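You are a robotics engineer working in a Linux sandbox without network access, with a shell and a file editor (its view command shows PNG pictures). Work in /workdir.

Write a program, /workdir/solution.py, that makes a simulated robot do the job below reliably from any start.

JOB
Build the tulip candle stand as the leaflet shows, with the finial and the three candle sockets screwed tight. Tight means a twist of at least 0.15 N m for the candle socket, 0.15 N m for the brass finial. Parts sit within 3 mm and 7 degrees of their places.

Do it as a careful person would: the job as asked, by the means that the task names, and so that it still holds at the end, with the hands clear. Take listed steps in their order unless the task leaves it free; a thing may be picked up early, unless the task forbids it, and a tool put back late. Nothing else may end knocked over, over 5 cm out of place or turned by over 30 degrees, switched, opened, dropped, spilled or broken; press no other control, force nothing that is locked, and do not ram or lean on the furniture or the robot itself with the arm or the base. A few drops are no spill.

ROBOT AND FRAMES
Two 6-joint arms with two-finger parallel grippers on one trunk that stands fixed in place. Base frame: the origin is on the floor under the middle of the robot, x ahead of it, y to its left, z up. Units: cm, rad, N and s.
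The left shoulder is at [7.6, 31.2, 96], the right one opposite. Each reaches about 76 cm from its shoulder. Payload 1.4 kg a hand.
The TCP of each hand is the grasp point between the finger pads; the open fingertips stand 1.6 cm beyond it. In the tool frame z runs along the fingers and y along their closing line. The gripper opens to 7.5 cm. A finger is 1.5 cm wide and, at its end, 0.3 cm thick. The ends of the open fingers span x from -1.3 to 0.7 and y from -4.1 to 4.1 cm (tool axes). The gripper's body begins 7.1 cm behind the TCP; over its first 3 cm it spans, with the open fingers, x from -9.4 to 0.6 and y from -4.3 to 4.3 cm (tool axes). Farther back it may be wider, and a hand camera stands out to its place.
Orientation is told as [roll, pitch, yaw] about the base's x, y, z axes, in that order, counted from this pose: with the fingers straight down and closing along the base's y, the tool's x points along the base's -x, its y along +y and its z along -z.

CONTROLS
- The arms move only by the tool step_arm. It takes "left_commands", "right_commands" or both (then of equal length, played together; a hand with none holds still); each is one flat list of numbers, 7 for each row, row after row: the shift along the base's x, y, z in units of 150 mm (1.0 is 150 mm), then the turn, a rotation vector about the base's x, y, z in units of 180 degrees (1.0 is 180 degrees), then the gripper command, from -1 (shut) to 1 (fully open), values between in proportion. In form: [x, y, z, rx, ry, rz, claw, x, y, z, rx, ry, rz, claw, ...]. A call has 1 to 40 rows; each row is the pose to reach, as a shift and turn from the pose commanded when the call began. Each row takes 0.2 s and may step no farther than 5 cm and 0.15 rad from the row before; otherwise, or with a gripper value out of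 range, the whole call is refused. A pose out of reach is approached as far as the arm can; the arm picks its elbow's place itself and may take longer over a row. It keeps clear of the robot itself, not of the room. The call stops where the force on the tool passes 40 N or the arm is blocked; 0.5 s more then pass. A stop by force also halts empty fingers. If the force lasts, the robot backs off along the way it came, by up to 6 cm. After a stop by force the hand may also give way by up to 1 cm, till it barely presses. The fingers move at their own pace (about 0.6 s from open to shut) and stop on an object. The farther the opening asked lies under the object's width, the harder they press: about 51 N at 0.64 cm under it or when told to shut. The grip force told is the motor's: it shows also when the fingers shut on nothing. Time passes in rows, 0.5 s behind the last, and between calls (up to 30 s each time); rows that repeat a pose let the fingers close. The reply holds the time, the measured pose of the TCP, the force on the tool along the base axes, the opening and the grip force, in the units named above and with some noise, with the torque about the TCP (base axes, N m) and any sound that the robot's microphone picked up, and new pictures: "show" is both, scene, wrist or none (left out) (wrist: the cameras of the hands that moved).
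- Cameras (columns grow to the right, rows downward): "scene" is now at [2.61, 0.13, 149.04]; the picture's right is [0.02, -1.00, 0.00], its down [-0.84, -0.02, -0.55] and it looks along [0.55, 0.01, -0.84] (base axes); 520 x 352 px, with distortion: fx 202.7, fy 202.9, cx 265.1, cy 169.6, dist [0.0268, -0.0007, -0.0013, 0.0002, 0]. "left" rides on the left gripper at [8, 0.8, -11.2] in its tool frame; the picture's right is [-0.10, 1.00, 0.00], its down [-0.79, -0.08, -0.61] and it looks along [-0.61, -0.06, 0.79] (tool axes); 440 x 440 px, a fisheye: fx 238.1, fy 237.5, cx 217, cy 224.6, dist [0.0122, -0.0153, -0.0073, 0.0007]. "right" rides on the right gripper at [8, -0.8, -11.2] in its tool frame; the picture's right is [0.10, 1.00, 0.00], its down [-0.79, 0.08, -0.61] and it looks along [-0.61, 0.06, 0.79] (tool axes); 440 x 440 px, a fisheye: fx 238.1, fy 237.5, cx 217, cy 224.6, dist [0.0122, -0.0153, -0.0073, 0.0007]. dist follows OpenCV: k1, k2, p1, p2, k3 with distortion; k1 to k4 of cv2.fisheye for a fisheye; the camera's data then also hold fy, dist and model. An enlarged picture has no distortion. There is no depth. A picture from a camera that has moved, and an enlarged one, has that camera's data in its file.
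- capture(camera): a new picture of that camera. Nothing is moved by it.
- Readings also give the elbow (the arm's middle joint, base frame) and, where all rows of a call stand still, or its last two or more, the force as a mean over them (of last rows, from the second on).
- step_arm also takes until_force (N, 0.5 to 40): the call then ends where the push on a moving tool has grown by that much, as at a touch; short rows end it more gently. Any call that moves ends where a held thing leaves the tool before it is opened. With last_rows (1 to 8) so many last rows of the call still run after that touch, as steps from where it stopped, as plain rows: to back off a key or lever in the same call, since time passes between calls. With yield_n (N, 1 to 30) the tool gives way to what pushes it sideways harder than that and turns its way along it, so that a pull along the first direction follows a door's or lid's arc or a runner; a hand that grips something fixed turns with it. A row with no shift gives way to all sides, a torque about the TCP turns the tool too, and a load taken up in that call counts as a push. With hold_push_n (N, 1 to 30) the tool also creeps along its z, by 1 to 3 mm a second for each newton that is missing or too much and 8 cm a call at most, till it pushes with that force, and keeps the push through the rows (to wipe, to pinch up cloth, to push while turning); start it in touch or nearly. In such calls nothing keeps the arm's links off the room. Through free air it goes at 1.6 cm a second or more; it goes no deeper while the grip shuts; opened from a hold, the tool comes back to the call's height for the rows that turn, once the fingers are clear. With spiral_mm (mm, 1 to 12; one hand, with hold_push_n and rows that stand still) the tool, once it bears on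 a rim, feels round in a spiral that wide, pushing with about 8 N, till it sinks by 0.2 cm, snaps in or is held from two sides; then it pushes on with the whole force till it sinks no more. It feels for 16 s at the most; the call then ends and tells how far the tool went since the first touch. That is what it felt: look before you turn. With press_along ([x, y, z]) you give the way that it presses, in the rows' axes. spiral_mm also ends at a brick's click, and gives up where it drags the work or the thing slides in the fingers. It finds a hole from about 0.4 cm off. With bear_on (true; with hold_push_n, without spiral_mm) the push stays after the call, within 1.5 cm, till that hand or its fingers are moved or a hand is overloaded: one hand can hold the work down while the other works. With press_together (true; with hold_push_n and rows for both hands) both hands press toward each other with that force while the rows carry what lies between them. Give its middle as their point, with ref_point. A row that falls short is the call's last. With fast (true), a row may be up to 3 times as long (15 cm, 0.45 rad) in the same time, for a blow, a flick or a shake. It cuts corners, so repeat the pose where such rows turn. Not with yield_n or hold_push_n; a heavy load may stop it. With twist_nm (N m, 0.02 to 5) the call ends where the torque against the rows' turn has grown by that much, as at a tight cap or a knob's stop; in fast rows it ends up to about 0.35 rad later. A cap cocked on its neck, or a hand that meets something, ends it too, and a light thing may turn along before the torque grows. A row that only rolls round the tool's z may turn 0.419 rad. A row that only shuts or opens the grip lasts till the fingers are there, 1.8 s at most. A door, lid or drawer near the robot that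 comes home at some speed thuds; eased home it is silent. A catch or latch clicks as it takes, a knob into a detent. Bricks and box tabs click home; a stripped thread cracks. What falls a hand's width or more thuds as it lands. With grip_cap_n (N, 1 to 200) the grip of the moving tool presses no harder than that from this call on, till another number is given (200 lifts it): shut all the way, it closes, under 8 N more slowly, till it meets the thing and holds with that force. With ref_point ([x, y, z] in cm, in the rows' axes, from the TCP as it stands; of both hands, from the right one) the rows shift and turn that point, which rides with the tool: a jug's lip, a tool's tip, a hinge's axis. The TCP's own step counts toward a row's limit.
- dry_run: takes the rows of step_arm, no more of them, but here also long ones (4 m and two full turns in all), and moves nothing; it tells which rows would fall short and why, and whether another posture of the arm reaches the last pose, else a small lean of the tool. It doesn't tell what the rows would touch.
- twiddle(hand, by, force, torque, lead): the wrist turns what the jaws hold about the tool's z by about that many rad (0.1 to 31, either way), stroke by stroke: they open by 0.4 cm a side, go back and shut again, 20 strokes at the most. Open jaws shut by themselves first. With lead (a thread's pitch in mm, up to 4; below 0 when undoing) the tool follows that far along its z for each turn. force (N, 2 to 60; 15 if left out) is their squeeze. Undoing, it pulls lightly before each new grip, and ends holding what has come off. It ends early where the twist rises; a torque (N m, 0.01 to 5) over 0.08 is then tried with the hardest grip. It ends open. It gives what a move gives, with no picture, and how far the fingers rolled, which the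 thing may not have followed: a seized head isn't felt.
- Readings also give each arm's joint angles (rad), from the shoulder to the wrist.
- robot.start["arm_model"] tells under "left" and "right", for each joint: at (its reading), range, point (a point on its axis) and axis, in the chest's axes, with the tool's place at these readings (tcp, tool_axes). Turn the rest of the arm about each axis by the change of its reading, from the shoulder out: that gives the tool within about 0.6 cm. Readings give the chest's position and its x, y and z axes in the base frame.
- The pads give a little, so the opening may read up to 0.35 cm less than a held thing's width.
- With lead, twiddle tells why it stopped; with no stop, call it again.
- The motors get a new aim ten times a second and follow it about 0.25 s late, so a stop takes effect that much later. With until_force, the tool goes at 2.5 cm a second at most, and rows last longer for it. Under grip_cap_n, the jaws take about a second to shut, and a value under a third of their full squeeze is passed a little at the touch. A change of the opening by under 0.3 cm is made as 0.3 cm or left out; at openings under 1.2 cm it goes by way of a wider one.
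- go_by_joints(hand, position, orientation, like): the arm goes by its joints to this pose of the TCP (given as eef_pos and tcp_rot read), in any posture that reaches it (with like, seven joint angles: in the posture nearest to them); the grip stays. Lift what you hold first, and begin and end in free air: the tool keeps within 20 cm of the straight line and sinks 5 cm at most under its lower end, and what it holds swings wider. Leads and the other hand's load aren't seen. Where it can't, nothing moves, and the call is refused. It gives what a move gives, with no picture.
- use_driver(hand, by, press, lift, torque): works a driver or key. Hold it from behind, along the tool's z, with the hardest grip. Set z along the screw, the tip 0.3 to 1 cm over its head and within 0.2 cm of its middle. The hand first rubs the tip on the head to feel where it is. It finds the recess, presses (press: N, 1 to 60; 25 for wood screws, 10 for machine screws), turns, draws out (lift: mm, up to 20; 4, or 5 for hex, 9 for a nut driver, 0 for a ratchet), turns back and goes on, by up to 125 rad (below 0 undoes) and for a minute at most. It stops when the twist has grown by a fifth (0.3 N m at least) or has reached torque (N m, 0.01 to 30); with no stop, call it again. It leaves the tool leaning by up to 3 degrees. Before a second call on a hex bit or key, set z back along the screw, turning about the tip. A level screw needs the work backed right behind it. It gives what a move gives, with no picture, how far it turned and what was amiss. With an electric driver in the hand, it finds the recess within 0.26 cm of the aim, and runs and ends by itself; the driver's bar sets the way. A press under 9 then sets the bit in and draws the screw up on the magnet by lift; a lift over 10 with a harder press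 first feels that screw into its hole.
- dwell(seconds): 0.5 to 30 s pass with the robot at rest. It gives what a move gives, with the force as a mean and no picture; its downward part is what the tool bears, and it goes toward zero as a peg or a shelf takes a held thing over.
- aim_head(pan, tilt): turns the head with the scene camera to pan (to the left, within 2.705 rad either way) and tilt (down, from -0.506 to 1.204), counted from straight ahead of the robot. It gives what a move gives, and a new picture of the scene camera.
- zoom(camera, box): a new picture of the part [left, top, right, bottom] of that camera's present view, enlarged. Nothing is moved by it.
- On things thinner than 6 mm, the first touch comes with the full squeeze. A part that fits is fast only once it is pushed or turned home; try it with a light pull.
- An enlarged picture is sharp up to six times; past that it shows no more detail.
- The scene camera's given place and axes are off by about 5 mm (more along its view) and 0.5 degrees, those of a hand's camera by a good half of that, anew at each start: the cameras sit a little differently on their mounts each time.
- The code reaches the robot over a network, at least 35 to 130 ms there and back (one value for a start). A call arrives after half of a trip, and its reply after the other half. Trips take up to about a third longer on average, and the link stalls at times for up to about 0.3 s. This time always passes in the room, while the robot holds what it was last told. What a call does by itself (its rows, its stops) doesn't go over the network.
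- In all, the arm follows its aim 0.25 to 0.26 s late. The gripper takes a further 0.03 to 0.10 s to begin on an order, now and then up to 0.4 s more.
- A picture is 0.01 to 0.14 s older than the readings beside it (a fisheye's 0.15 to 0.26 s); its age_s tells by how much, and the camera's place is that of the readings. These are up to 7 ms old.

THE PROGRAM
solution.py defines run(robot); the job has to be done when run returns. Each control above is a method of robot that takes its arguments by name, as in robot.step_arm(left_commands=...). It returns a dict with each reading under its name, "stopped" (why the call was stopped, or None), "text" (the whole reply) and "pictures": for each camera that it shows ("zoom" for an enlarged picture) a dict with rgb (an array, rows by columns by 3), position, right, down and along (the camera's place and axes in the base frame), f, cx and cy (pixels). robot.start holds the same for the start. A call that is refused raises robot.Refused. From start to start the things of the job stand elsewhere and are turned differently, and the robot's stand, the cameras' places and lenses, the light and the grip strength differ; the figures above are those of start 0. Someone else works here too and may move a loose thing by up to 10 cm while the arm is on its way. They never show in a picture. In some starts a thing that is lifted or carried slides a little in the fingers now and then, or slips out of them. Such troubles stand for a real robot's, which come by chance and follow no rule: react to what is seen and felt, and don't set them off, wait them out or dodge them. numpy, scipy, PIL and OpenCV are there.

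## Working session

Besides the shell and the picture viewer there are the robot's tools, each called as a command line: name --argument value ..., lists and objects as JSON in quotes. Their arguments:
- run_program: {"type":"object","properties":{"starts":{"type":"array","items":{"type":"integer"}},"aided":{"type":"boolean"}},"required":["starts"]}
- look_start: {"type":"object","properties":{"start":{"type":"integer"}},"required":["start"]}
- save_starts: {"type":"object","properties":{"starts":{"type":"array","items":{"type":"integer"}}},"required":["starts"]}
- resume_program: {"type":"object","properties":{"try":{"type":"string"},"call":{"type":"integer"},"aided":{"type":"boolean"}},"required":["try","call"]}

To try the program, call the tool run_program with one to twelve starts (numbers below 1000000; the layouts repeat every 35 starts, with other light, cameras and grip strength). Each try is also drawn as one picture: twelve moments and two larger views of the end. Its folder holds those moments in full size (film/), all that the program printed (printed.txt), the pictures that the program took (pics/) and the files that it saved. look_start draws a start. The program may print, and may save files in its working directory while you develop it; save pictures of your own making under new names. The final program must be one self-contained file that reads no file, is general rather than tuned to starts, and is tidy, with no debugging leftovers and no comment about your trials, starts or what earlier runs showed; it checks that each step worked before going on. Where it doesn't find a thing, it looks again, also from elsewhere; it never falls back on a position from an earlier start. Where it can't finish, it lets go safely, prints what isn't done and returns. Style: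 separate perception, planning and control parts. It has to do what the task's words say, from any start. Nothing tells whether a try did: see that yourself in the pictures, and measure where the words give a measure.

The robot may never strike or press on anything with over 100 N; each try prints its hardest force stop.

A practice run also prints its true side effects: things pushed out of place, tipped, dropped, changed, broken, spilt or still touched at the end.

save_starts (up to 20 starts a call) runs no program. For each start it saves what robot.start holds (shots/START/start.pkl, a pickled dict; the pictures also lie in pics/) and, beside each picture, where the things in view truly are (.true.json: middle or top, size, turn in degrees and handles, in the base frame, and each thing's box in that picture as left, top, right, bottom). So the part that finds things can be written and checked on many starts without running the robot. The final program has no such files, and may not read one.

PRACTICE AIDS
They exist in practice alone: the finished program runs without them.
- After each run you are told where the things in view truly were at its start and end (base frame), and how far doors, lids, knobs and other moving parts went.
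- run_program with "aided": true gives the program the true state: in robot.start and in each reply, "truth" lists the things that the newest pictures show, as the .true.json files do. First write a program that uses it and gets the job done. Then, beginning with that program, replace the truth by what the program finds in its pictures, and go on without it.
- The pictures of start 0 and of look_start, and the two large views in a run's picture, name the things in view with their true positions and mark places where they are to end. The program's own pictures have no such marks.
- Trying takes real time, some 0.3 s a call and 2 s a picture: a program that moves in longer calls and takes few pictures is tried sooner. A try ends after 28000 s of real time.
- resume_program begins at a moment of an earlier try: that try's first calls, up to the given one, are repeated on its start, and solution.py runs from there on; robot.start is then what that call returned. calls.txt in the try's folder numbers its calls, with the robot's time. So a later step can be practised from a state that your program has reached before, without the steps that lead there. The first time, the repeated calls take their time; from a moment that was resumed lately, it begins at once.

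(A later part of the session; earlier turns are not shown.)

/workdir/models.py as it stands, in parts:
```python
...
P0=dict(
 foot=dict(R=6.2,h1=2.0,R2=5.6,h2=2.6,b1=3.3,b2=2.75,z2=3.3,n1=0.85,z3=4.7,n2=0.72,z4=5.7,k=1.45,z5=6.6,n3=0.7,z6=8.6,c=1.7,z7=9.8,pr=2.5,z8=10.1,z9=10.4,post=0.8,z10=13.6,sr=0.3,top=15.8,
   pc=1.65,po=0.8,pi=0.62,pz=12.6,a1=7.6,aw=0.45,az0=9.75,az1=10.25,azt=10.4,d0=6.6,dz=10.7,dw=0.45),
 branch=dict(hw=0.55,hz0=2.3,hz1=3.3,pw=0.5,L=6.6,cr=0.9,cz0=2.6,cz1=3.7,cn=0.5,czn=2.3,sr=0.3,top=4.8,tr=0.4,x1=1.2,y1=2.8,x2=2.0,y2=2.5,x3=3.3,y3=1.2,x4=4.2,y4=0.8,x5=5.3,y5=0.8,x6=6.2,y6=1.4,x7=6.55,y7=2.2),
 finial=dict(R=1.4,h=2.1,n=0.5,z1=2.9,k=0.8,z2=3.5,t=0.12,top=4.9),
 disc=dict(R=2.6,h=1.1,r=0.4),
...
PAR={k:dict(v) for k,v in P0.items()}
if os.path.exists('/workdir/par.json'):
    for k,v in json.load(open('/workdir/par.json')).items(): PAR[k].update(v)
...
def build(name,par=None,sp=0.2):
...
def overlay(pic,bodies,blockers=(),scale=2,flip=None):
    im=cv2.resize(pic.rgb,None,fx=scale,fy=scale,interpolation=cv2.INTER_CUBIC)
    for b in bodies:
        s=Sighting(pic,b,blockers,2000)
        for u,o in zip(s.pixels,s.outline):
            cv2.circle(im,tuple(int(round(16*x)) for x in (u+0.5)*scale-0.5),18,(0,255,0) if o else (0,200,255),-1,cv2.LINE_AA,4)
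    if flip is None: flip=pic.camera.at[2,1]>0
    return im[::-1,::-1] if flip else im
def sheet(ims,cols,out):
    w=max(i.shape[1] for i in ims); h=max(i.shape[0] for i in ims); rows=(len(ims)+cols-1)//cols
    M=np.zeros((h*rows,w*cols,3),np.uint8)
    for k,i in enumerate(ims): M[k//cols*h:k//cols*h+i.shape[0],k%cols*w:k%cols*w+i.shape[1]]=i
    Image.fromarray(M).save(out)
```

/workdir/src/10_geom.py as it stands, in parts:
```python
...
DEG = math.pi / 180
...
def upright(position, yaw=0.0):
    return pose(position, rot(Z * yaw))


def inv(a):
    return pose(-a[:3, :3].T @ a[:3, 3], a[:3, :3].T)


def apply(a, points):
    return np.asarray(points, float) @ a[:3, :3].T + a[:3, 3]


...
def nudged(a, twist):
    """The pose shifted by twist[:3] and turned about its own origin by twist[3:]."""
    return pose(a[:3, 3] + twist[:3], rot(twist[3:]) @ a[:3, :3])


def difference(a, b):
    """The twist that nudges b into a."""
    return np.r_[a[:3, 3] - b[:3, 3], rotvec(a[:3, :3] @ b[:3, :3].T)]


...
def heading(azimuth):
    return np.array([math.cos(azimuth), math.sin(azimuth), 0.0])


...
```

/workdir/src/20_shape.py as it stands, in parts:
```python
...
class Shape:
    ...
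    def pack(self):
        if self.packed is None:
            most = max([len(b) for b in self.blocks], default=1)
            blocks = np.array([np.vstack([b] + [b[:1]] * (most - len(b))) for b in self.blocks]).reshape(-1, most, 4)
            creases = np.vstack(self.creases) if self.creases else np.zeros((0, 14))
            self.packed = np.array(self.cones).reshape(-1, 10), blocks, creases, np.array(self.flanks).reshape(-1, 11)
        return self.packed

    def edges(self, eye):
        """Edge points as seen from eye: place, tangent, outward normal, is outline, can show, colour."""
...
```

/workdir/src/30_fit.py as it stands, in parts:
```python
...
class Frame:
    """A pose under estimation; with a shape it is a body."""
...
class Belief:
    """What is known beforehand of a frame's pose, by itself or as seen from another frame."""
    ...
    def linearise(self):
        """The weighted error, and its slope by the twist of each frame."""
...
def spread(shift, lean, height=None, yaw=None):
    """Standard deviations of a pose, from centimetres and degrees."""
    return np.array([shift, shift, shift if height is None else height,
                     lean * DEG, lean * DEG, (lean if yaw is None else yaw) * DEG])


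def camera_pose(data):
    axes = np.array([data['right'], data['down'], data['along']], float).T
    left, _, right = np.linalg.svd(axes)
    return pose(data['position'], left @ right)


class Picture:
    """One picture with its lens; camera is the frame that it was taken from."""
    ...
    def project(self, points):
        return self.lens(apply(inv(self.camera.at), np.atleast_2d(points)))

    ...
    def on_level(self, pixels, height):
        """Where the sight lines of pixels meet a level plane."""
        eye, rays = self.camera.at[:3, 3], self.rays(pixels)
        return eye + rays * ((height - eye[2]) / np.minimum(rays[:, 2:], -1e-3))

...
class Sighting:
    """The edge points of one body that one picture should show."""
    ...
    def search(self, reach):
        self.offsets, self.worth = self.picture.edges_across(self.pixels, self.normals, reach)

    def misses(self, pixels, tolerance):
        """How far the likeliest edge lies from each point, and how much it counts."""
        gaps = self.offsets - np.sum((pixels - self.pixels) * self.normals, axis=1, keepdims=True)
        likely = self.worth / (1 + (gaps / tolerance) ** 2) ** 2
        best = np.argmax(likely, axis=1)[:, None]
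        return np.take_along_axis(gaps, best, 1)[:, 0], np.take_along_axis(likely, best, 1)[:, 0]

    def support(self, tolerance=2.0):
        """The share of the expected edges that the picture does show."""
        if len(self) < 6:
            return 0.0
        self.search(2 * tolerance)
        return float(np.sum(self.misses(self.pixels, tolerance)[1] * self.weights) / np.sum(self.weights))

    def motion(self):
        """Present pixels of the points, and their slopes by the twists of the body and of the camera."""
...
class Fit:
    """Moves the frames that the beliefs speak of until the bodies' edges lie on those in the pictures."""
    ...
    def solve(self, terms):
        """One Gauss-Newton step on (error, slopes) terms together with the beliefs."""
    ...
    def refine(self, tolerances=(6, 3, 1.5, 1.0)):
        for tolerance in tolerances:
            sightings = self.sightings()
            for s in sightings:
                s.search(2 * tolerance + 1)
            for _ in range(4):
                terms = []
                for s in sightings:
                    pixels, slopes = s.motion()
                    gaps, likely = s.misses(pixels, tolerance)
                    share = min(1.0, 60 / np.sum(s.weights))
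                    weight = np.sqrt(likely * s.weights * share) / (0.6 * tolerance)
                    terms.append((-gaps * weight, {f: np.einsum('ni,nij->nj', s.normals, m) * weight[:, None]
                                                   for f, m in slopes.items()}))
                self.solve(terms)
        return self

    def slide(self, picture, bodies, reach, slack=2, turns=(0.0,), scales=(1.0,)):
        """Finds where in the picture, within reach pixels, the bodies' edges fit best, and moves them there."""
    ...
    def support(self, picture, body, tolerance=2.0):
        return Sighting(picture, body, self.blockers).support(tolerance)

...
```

View /workdir/v/a.png

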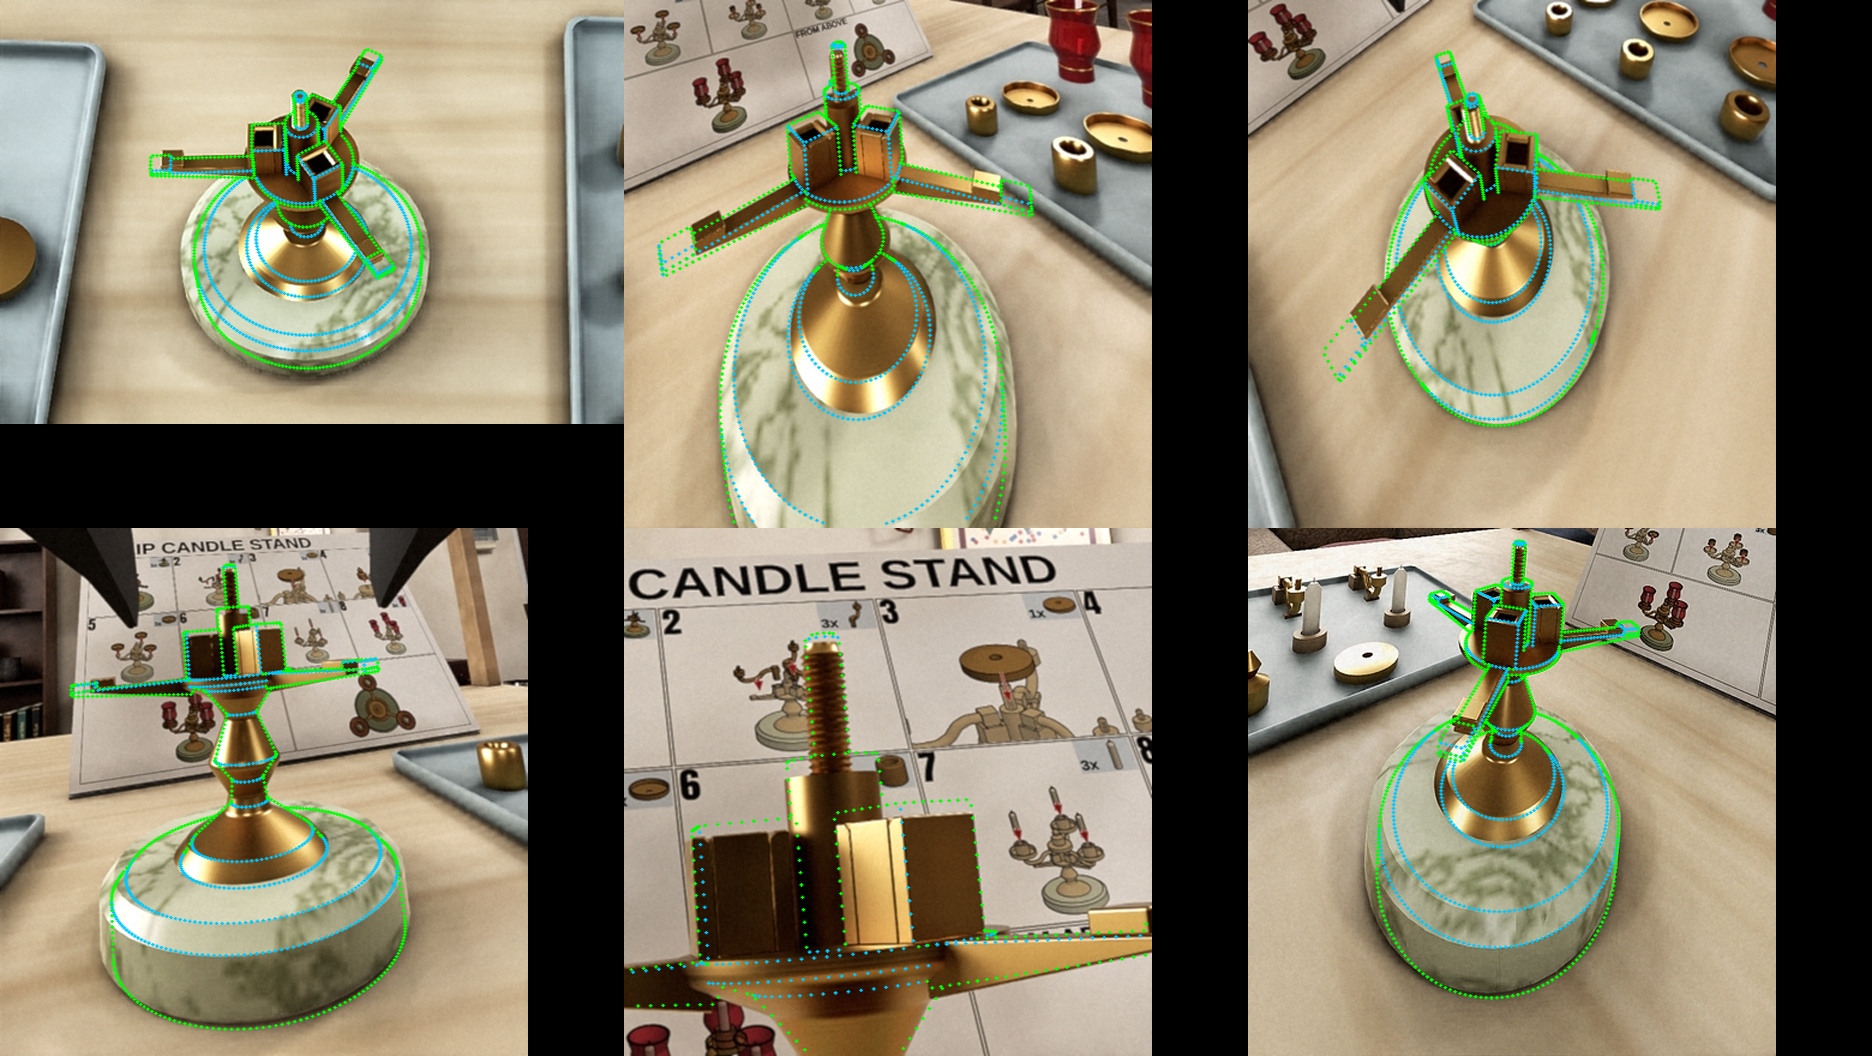

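```bash
cd /workdir; cat > shapefit.py <<'EOF'
from models import *
def shapefit(name,views,frames,beliefs,keys,tols,blockers=(),prior=0.15,sp=0.15,extra=None):
    """views: (pic, body) ; bodies with .name==name get the shape refitted"""
    par=PAR[name]; start=dict(par)
    bodies=[b for b in dict.fromkeys(b for _,b in views) if getattr(b,'name',None)==name]
    for tol in tols:
        sh=build(name,par,sp)
        for b in bodies: b.shape=sh
        alts=[]
        for k in keys:
            for e in (1e-4,-1e-4):
                q=dict(par); q[k]+=e; a=build(name,q,sp)
                if [len(x) for x in a.pack()]==[len(x) for x in sh.pack()]: break
            alts.append((a,e))
        n=6*len(frames)+len(keys); H=np.zeros((n,n)); g=np.zeros(n); st=[]
        for pic,b in views:
            s=Sighting(pic,b,blockers,1500)
            if len(s)<6: continue
            s.search(2*tol+1); px,sl=s.motion(); gaps,lk=s.misses(px,tol)
            w=np.sqrt(lk*s.weights*min(1,300/s.weights.sum()))/(0.6*tol)
            J=np.zeros((len(s),n))
            for i,f in enumerate(frames):
                if f in sl: J[:,6*i:6*i+6]=np.einsum('ni,nij->nj',s.normals,sl[f])
            if b in bodies:
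                eye=apply(inv(b.at),pic.camera.at[:3,3])
                for i,(a,e) in enumerate(alts):
                    pts=a.edges(eye)[0]
                    if len(pts)!=len(sh.edges(eye)[0]): continue
                    J[:,6*len(frames)+i]=np.sum((pic.project(apply(b.at,pts[s.index]))-px)*s.normals,1)/e
            J*=w[:,None]; H+=J.T@J; g+=J.T@(gaps*w); st.append(round(s.support(1.5),2))
        for bl in beliefs:
            e,sl=bl.linearise(); J=np.zeros((len(e),n))
            for i,f in enumerate(frames):
                if f in sl: J[:,6*i:6*i+6]=sl[f]
            H+=J.T@J; g-=J.T@e
        for i,k in enumerate(keys):
            j=6*len(frames)+i; H[j,j]+=1/prior**2; g[j]-=(par[k]-start[k])/prior**2
        d=np.linalg.solve(H,g)
        for i,f in enumerate(frames): f.at=nudged(f.at,d[6*i:6*i+6])
        for i,k in enumerate(keys): par[k]+=float(d[6*len(frames)+i])
    sd=np.sqrt(np.diag(np.linalg.inv(H)))[6*len(frames):]
    print(name,'support',st); print({k:(round(par[k],3),round(float(x),3)) for k,x in zip(keys,sd)})
    sh=build(name,par,sp)
    for b in bodies: b.shape=sh
def store(name):
    d=json.load(open('par.json')) if os.path.exists('par.json') else {}
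    d[name]=PAR[name]; json.dump(d,open('par.json','w'))
def body(name,at):
    b=Frame(at,build(name)); b.name=name; return b
EOF
cat > m1.py <<'EOF'
from shapefit import *
P=pickle.load(open('runs/004_start0/pics.pkl','rb'))
PAR['foot']=dict(P0['foot']); PAR['foot'].update(R=6.75,R2=6.1,a1=6.95,d0=6.0,z10=13.45,pz=12.5,b1=3.45,b2=2.9,z2=3.2,n1=0.9,z3=4.5,z4=5.4,z5=6.4,h1=1.9,h2=2.5)
foot=body('foot',upright((48.0,2.45,74),-28*DEG))
views=[];frames=[];bel=[]
for n in ('sc','fa','fb','fc','fd'):
    cam=Frame(camera_pose(P[n])); c0=cam.at.copy()
    pics=[Picture(P[k],cam) for k in P if k.startswith(n+'_')] if n!='sc' else [Picture(P['sc_0'],cam)]
    b=Belief(cam,spread(0.6,3 if n!='sc' else .5))
    f=Fit([(pics[0],foot)],[b])
    f.slide(pics[0],[foot],70,4,turns=np.arange(-6,7,2)*DEG,scales=(0.95,1,1.05)).refine((10,6,4))
    views+=[(p,foot) for p in pics]; frames.append(cam); bel.append(b)
keys=[k for k in PAR['foot'] if k not in('top','pi')]
shapefit('foot',views,frames,bel,keys,[8,8,6,6,5,4,4,3,3,2,2,2,1.5,1.5,1.5])
for b in bel: print(difference(b.frame.at,b.mean)*[1,1,1,57,57,57])
store('foot')
sheet([overlay(views[i][0],[foot],scale=1.4) for i in (1,2,5,6,7,10)],3,'v/a.png')
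pickle.dump([f.at for f in frames],open('cams.pkl','wb'))
EOF
time python3 m1.py
```

```text
foot support [0.55, 0.62, 0.63, 0.63, 0.59, 0.57, 0.59, 0.63, 0.56, 0.54, 0.65, 0.55]
{'R': (6.801, 0.006), 'h1': (1.98, 0.007), 'R2': (6.198, 0.006), 'h2': (2.577, 0.007), 'b1': (3.594, 0.005), 'b2': (2.995, 0.005), 'z2': (3.18, 0.009), 'n1': (1.094, 0.01), 'z3': (4.196, 0.014), 'n2': (0.907, 0.018), 'z4': (5.016, 0.023), 'k': (1.746, 0.005), 'z5': (6.422, 0.011), 'n3': (0.791, 0.01), 'z6': (8.417, 0.014), 'c': (1.748, 0.024), 'z7': (9.978, 0.009), 'pr': (2.896, 0.004), 'z8': (10.499, 0.007), 'z9': (10.496, 0.006), 'post': (0.844, 0.003), 'z10': (13.4, 0.008), 'sr': (0.369, 0.003), 'pc': (1.798, 0.002), 'po': (0.82, 0.002), 'pz': (12.477, 0.006), 'a1': (6.977, 0.009), 'aw': (0.38, 0.002), 'az0': (9.586, 0.006), 'az1': (10.287, 0.007), 'azt': (10.483, 0.006), 'd0': (5.938, 0.009), 'dz': (10.874, 0.007), 'dw': (0.484, 0.004)}
[ 0.065  0.003 -0.367  0.405  0.732 -0.224]
[-0.052 -0.504  0.283  1.427 -0.92   1.08 ]
[-0.143 -0.941  0.04   2.282 -1.395  0.017]
[-0.033 -0.309  0.298  0.94  -1.228  1.129]
[-0.035  0.01   0.1   -0.776 -0.621 -0.651]
real	0m24.169s
user	0m24.062s
sys	0m0.405s
```

View /workdir/v/a.png

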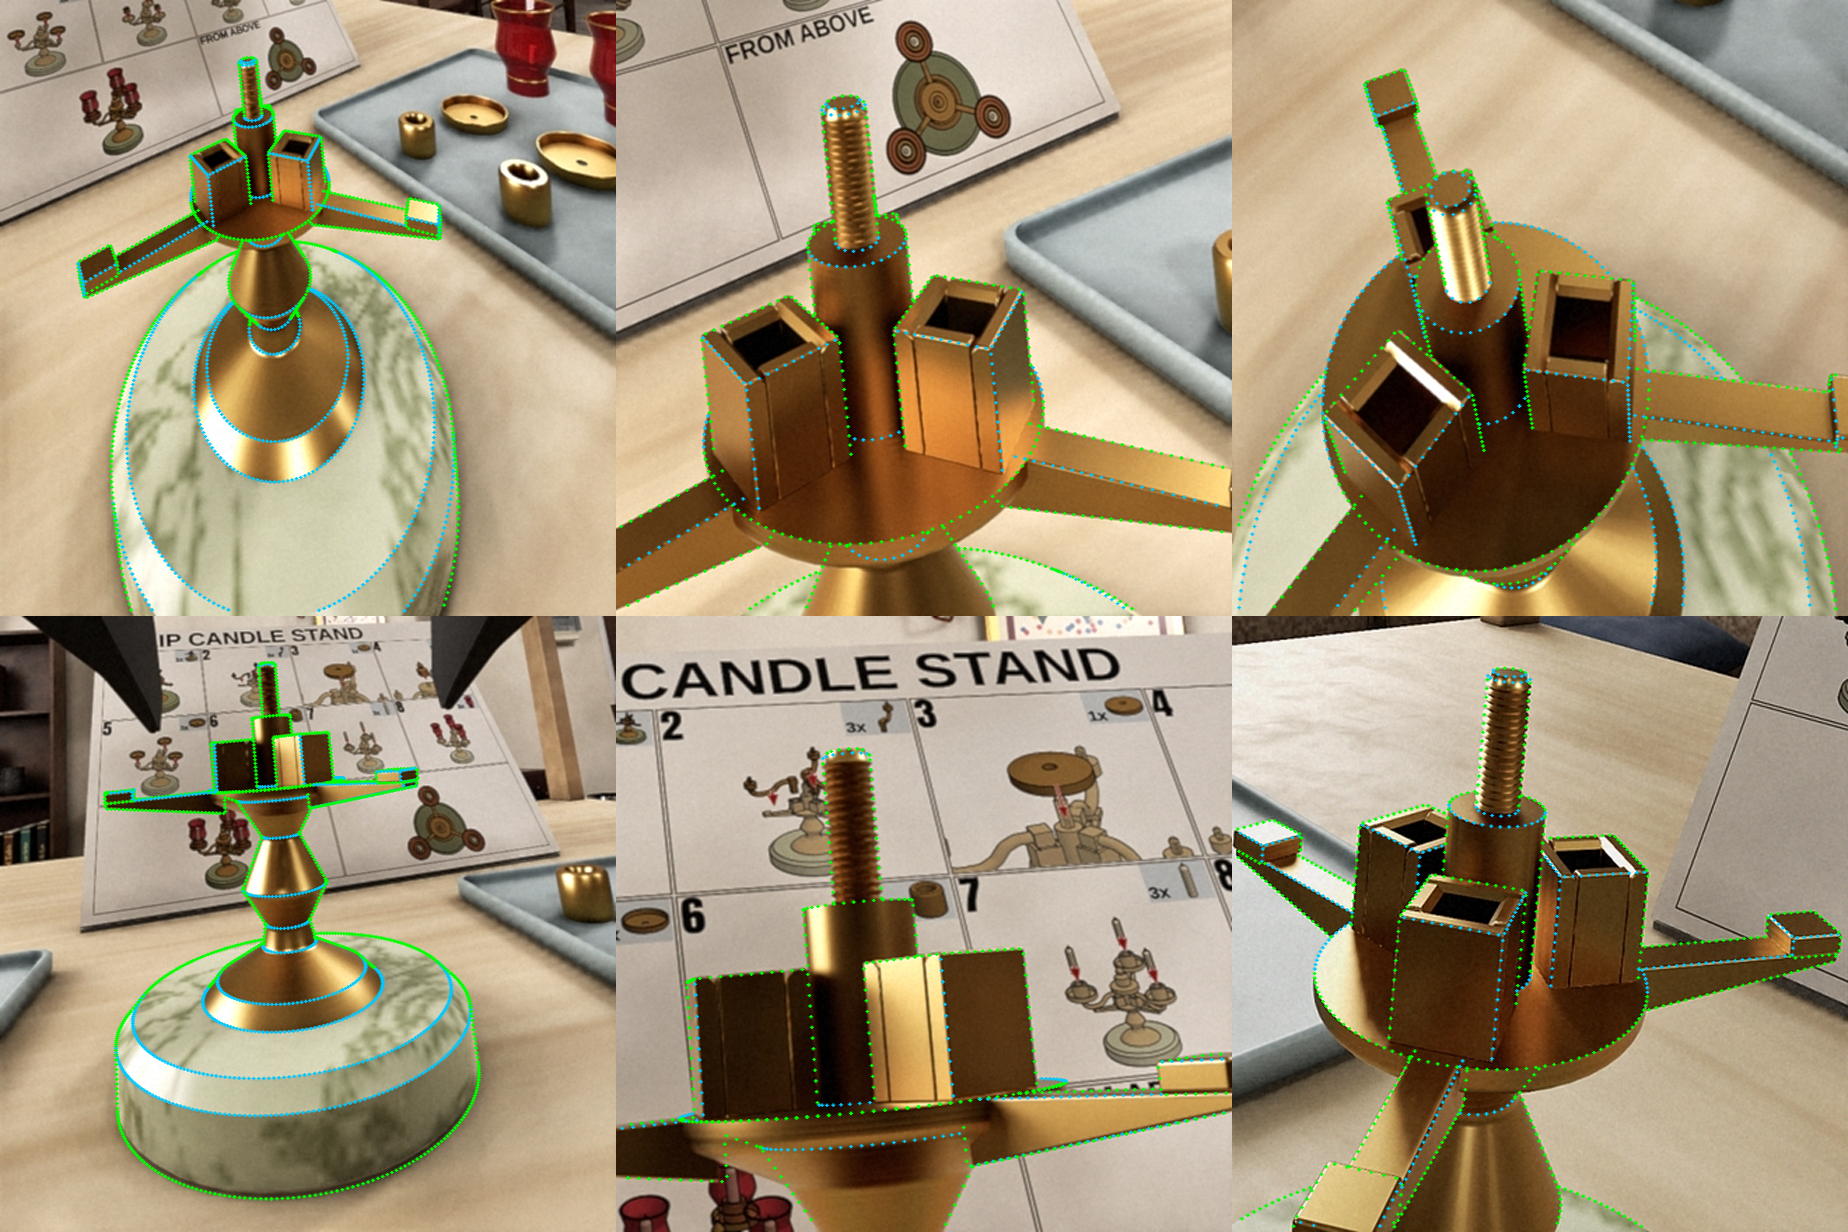

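```bash
cd /workdir; cat > m2.py <<'EOF'
from shapefit import *
P=pickle.load(open('runs/004_start0/pics.pkl','rb'))
for k in P0:
    if k!='foot': PAR[k]=dict(P0[k])
B=[]
def add(n,x,y,yaw=0): B.append(body(n,upright((x,y,74.6),yaw*DEG)))
for x,y in ((36.8,35.9),(45.4,35.6),(53.9,35.2)):
    c=np.array([x,y,0])-3.5*heading(-92*DEG); add('branch',c[0],c[1],-92)
for x,y in ((36.4,26.8),(45.0,26.5),(53.6,26.2)): add('candle',x,y)
add('disc',47.7,19.9); add('finial',39.7,20.2)
for x,y in ((38.3,-15.9),(46.9,-16.3),(55.5,-16.7)): add('socket',x,y)
for x,y in ((37.9,-23.6),(46.5,-24),(55.1,-24.4)): add('pan',x,y)
for x,y in ((37.4,-32.8),(46,-33.3),(54.6,-33.7)): add('glass',x,y)
ims=[];cams={}
for n,ks in (('sc',['sc_1','sc_2']),('br',0),('br2',0),('fi',0),('so',0),('so2',0),('gl',0),('gl2',0)):
    cam=Frame(camera_pose(P[n])); c0=cam.at.copy()
    pics=[Picture(P[k],cam) for k in (ks or [k for k in P if k.startswith(n+'_')])]
    full=Picture(P[n],cam) if n!='sc' else pics[0]
    b=Belief(cam,spread(0.6,3 if n!='sc' else .5))
    BB=[x for x in B if n=='sc' or np.linalg.norm(x.at[:3,3]-c0[:3,3])<36]
    f=Fit([(p,x) for p in pics+[full] for x in BB],[b],B)
    f.slide(full,BB,25,2,turns=np.arange(-4,5,2)*DEG).refine((6,4,3))
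    print(n,difference(cam.at,c0)*[1,1,1,57,57,57]); cams[n]=cam.at
    if n in ('sc','br','fi','so','gl','gl2'): ims+=[overlay(p,BB,B,1.05) for p in pics]
sheet(ims,4,'v/a.png'); pickle.dump((cams,[(b.name,b.at) for b in B]),open('cams2.pkl','wb'))
EOF
time python3 m2.py
```

```text
sc [ 0.12  -0.206 -0.316  0.548  0.733 -0.124]
br [-0.304 -0.498  0.382  1.203 -0.299  2.613]
br2 [ 0.087 -0.16   0.439  2.198 -0.178 -0.051]
fi [ 0.02  -0.415  0.373  1.373 -1.305  1.083]
so [ 0.368 -0.189 -0.01  -0.631 -0.851  0.24 ]
so2 [ 0.007 -0.31  -0.131  0.146 -0.896  0.71 ]
gl [-0.187 -0.031 -0.105 -0.112 -1.014 -0.838]
gl2 [ 0.107 -0.25  -0.303  0.082 -0.297 -0.403]
real	0m10.326s
user	0m10.311s
sys	0m0.204s
```

View /workdir/v/a.png

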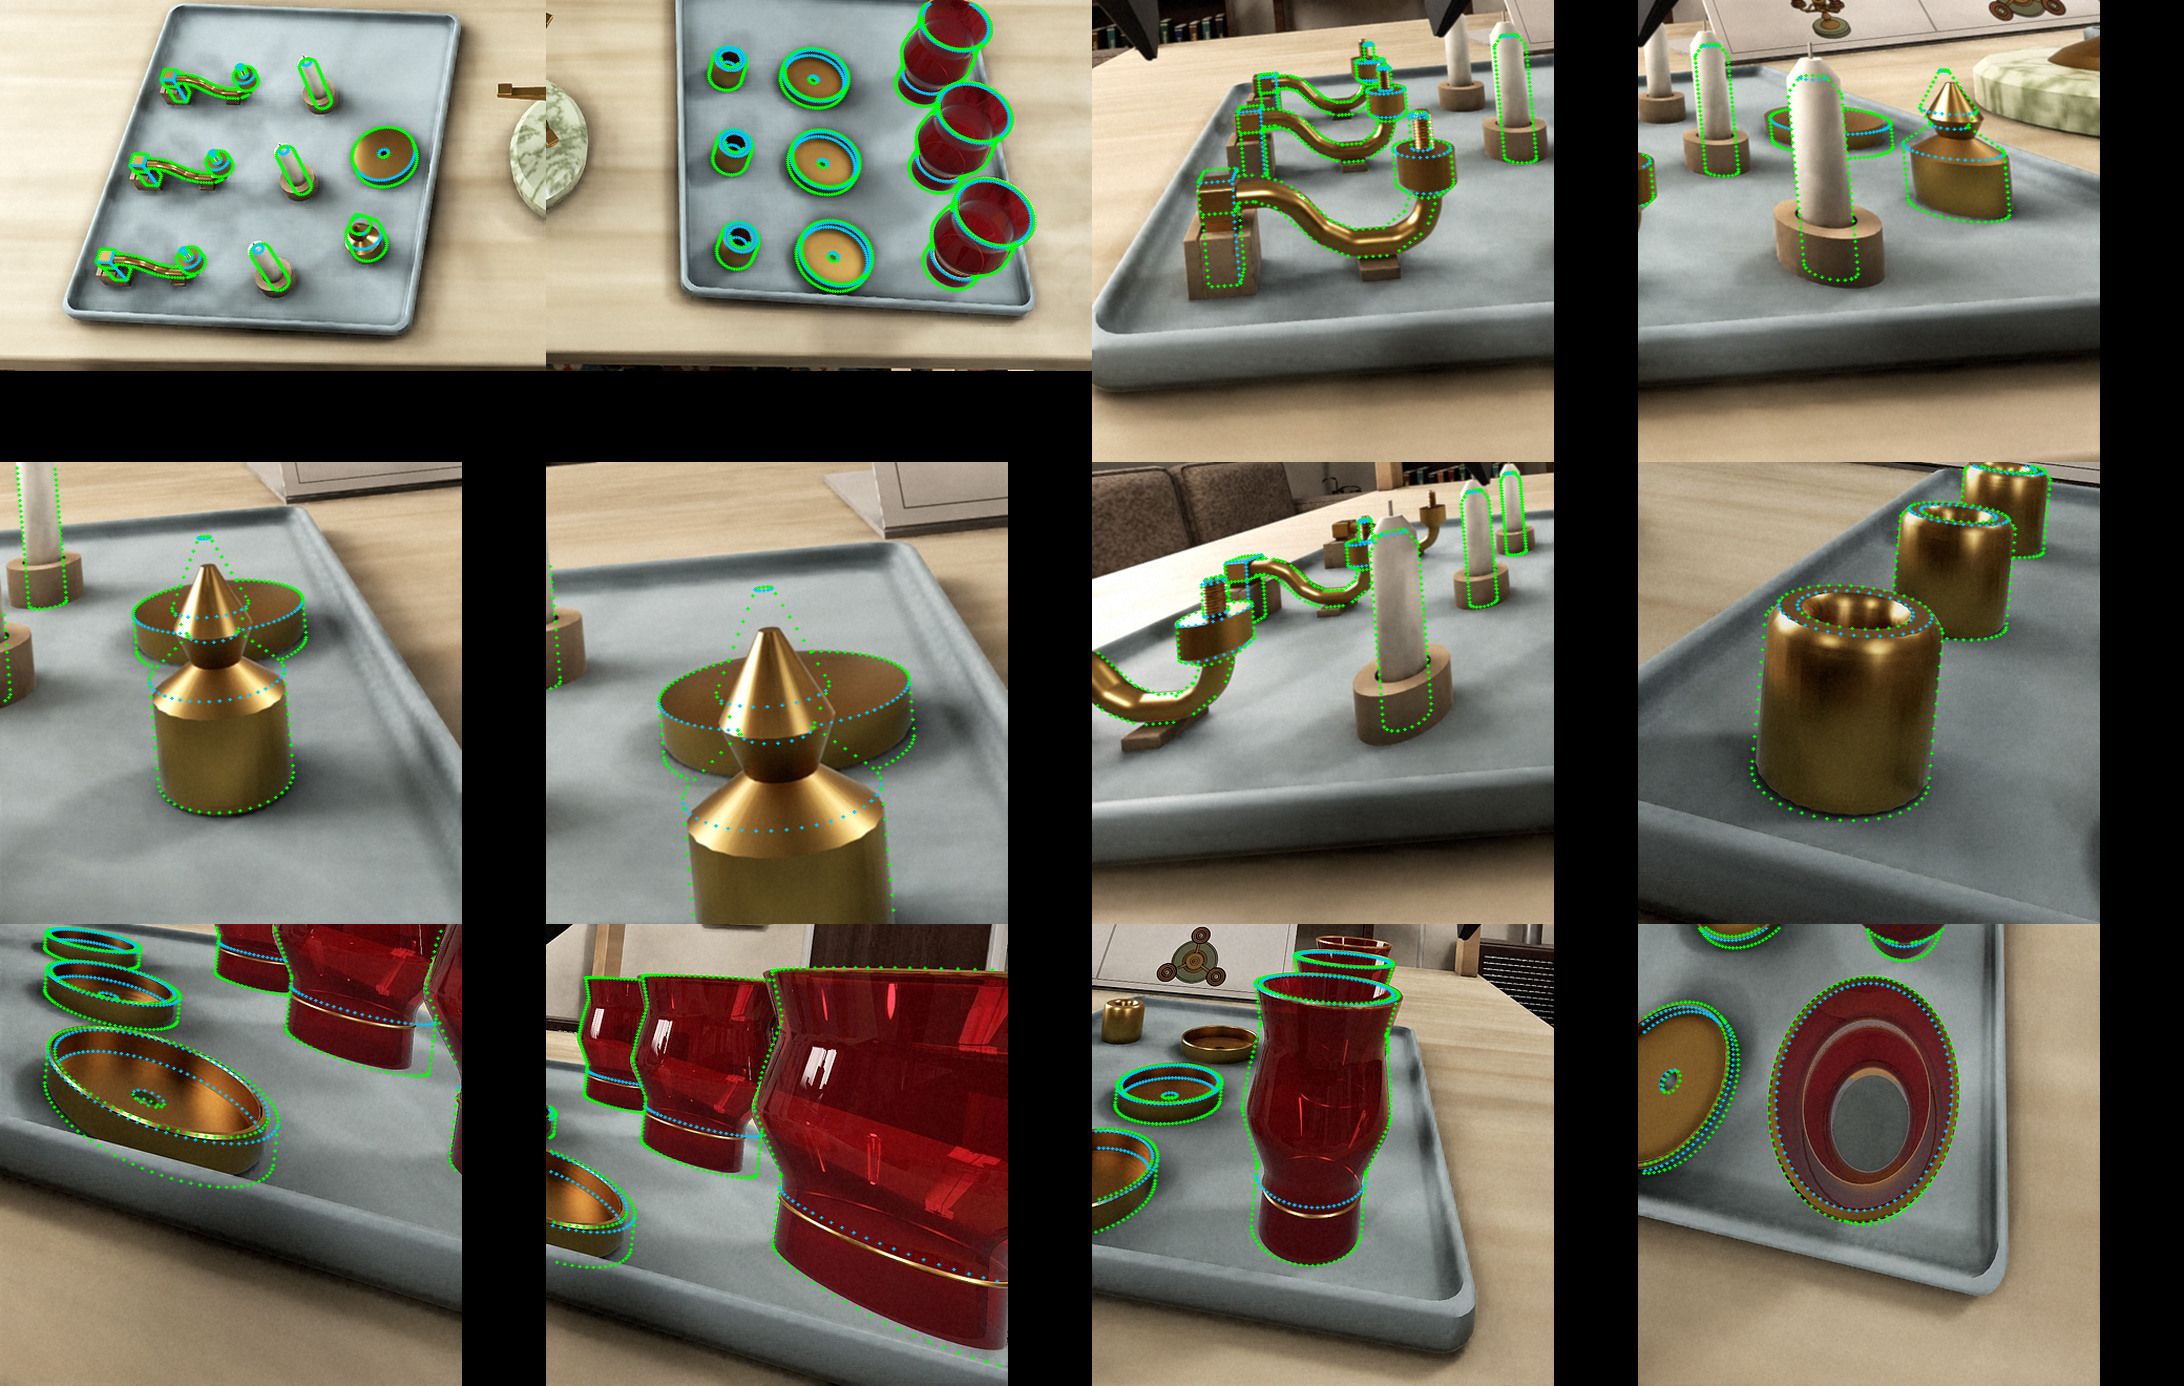

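```bash
cd /workdir; cat > t2.py <<'EOF'
from models import *
P=pickle.load(open('runs/004_start0/pics.pkl','rb')); cams,B=pickle.load(open('cams2.pkl','rb'))
p=Picture(P['sc_1'],Frame(cams['sc']))
c=p.on_level(np.array([(162,3),(464,9),(413,328),(61,310)])/1.05,75.6); print(c,np.linalg.norm(np.diff(c,axis=0),axis=1),c.mean(0))
from PIL import Image
import json
d=json.load(open('runs/002_start0/pics/008_zoom.json')); d['rgb']=np.array(Image.open('runs/002_start0/pics/008_zoom.png').convert('RGB'))
p=Picture(d,Frame(cams['sc']))
c=p.on_level((np.array([(900,571),(1290,590),(1408,1030),(905,1003)])-(780,529))/1.5,75.6); print(c,np.linalg.norm(np.diff(c,axis=0),axis=1),c.mean(0))
EOF
python3 t2.py
```

```text
[[63.784 42.544 75.6  ]
 [63.311 14.55  75.6  ]
 [32.263 15.61  75.6  ]
 [33.378 42.761 75.6  ]] [27.998 31.067 27.174] [48.184 28.866 75.6  ]
[[ 65.234 -12.938  75.6  ]
 [ 63.828 -38.295  75.6  ]
 [ 33.204 -38.178  75.6  ]
 [ 34.433 -11.187  75.6  ]] [25.395 30.625 27.019] [ 49.175 -25.15   75.6  ]
```

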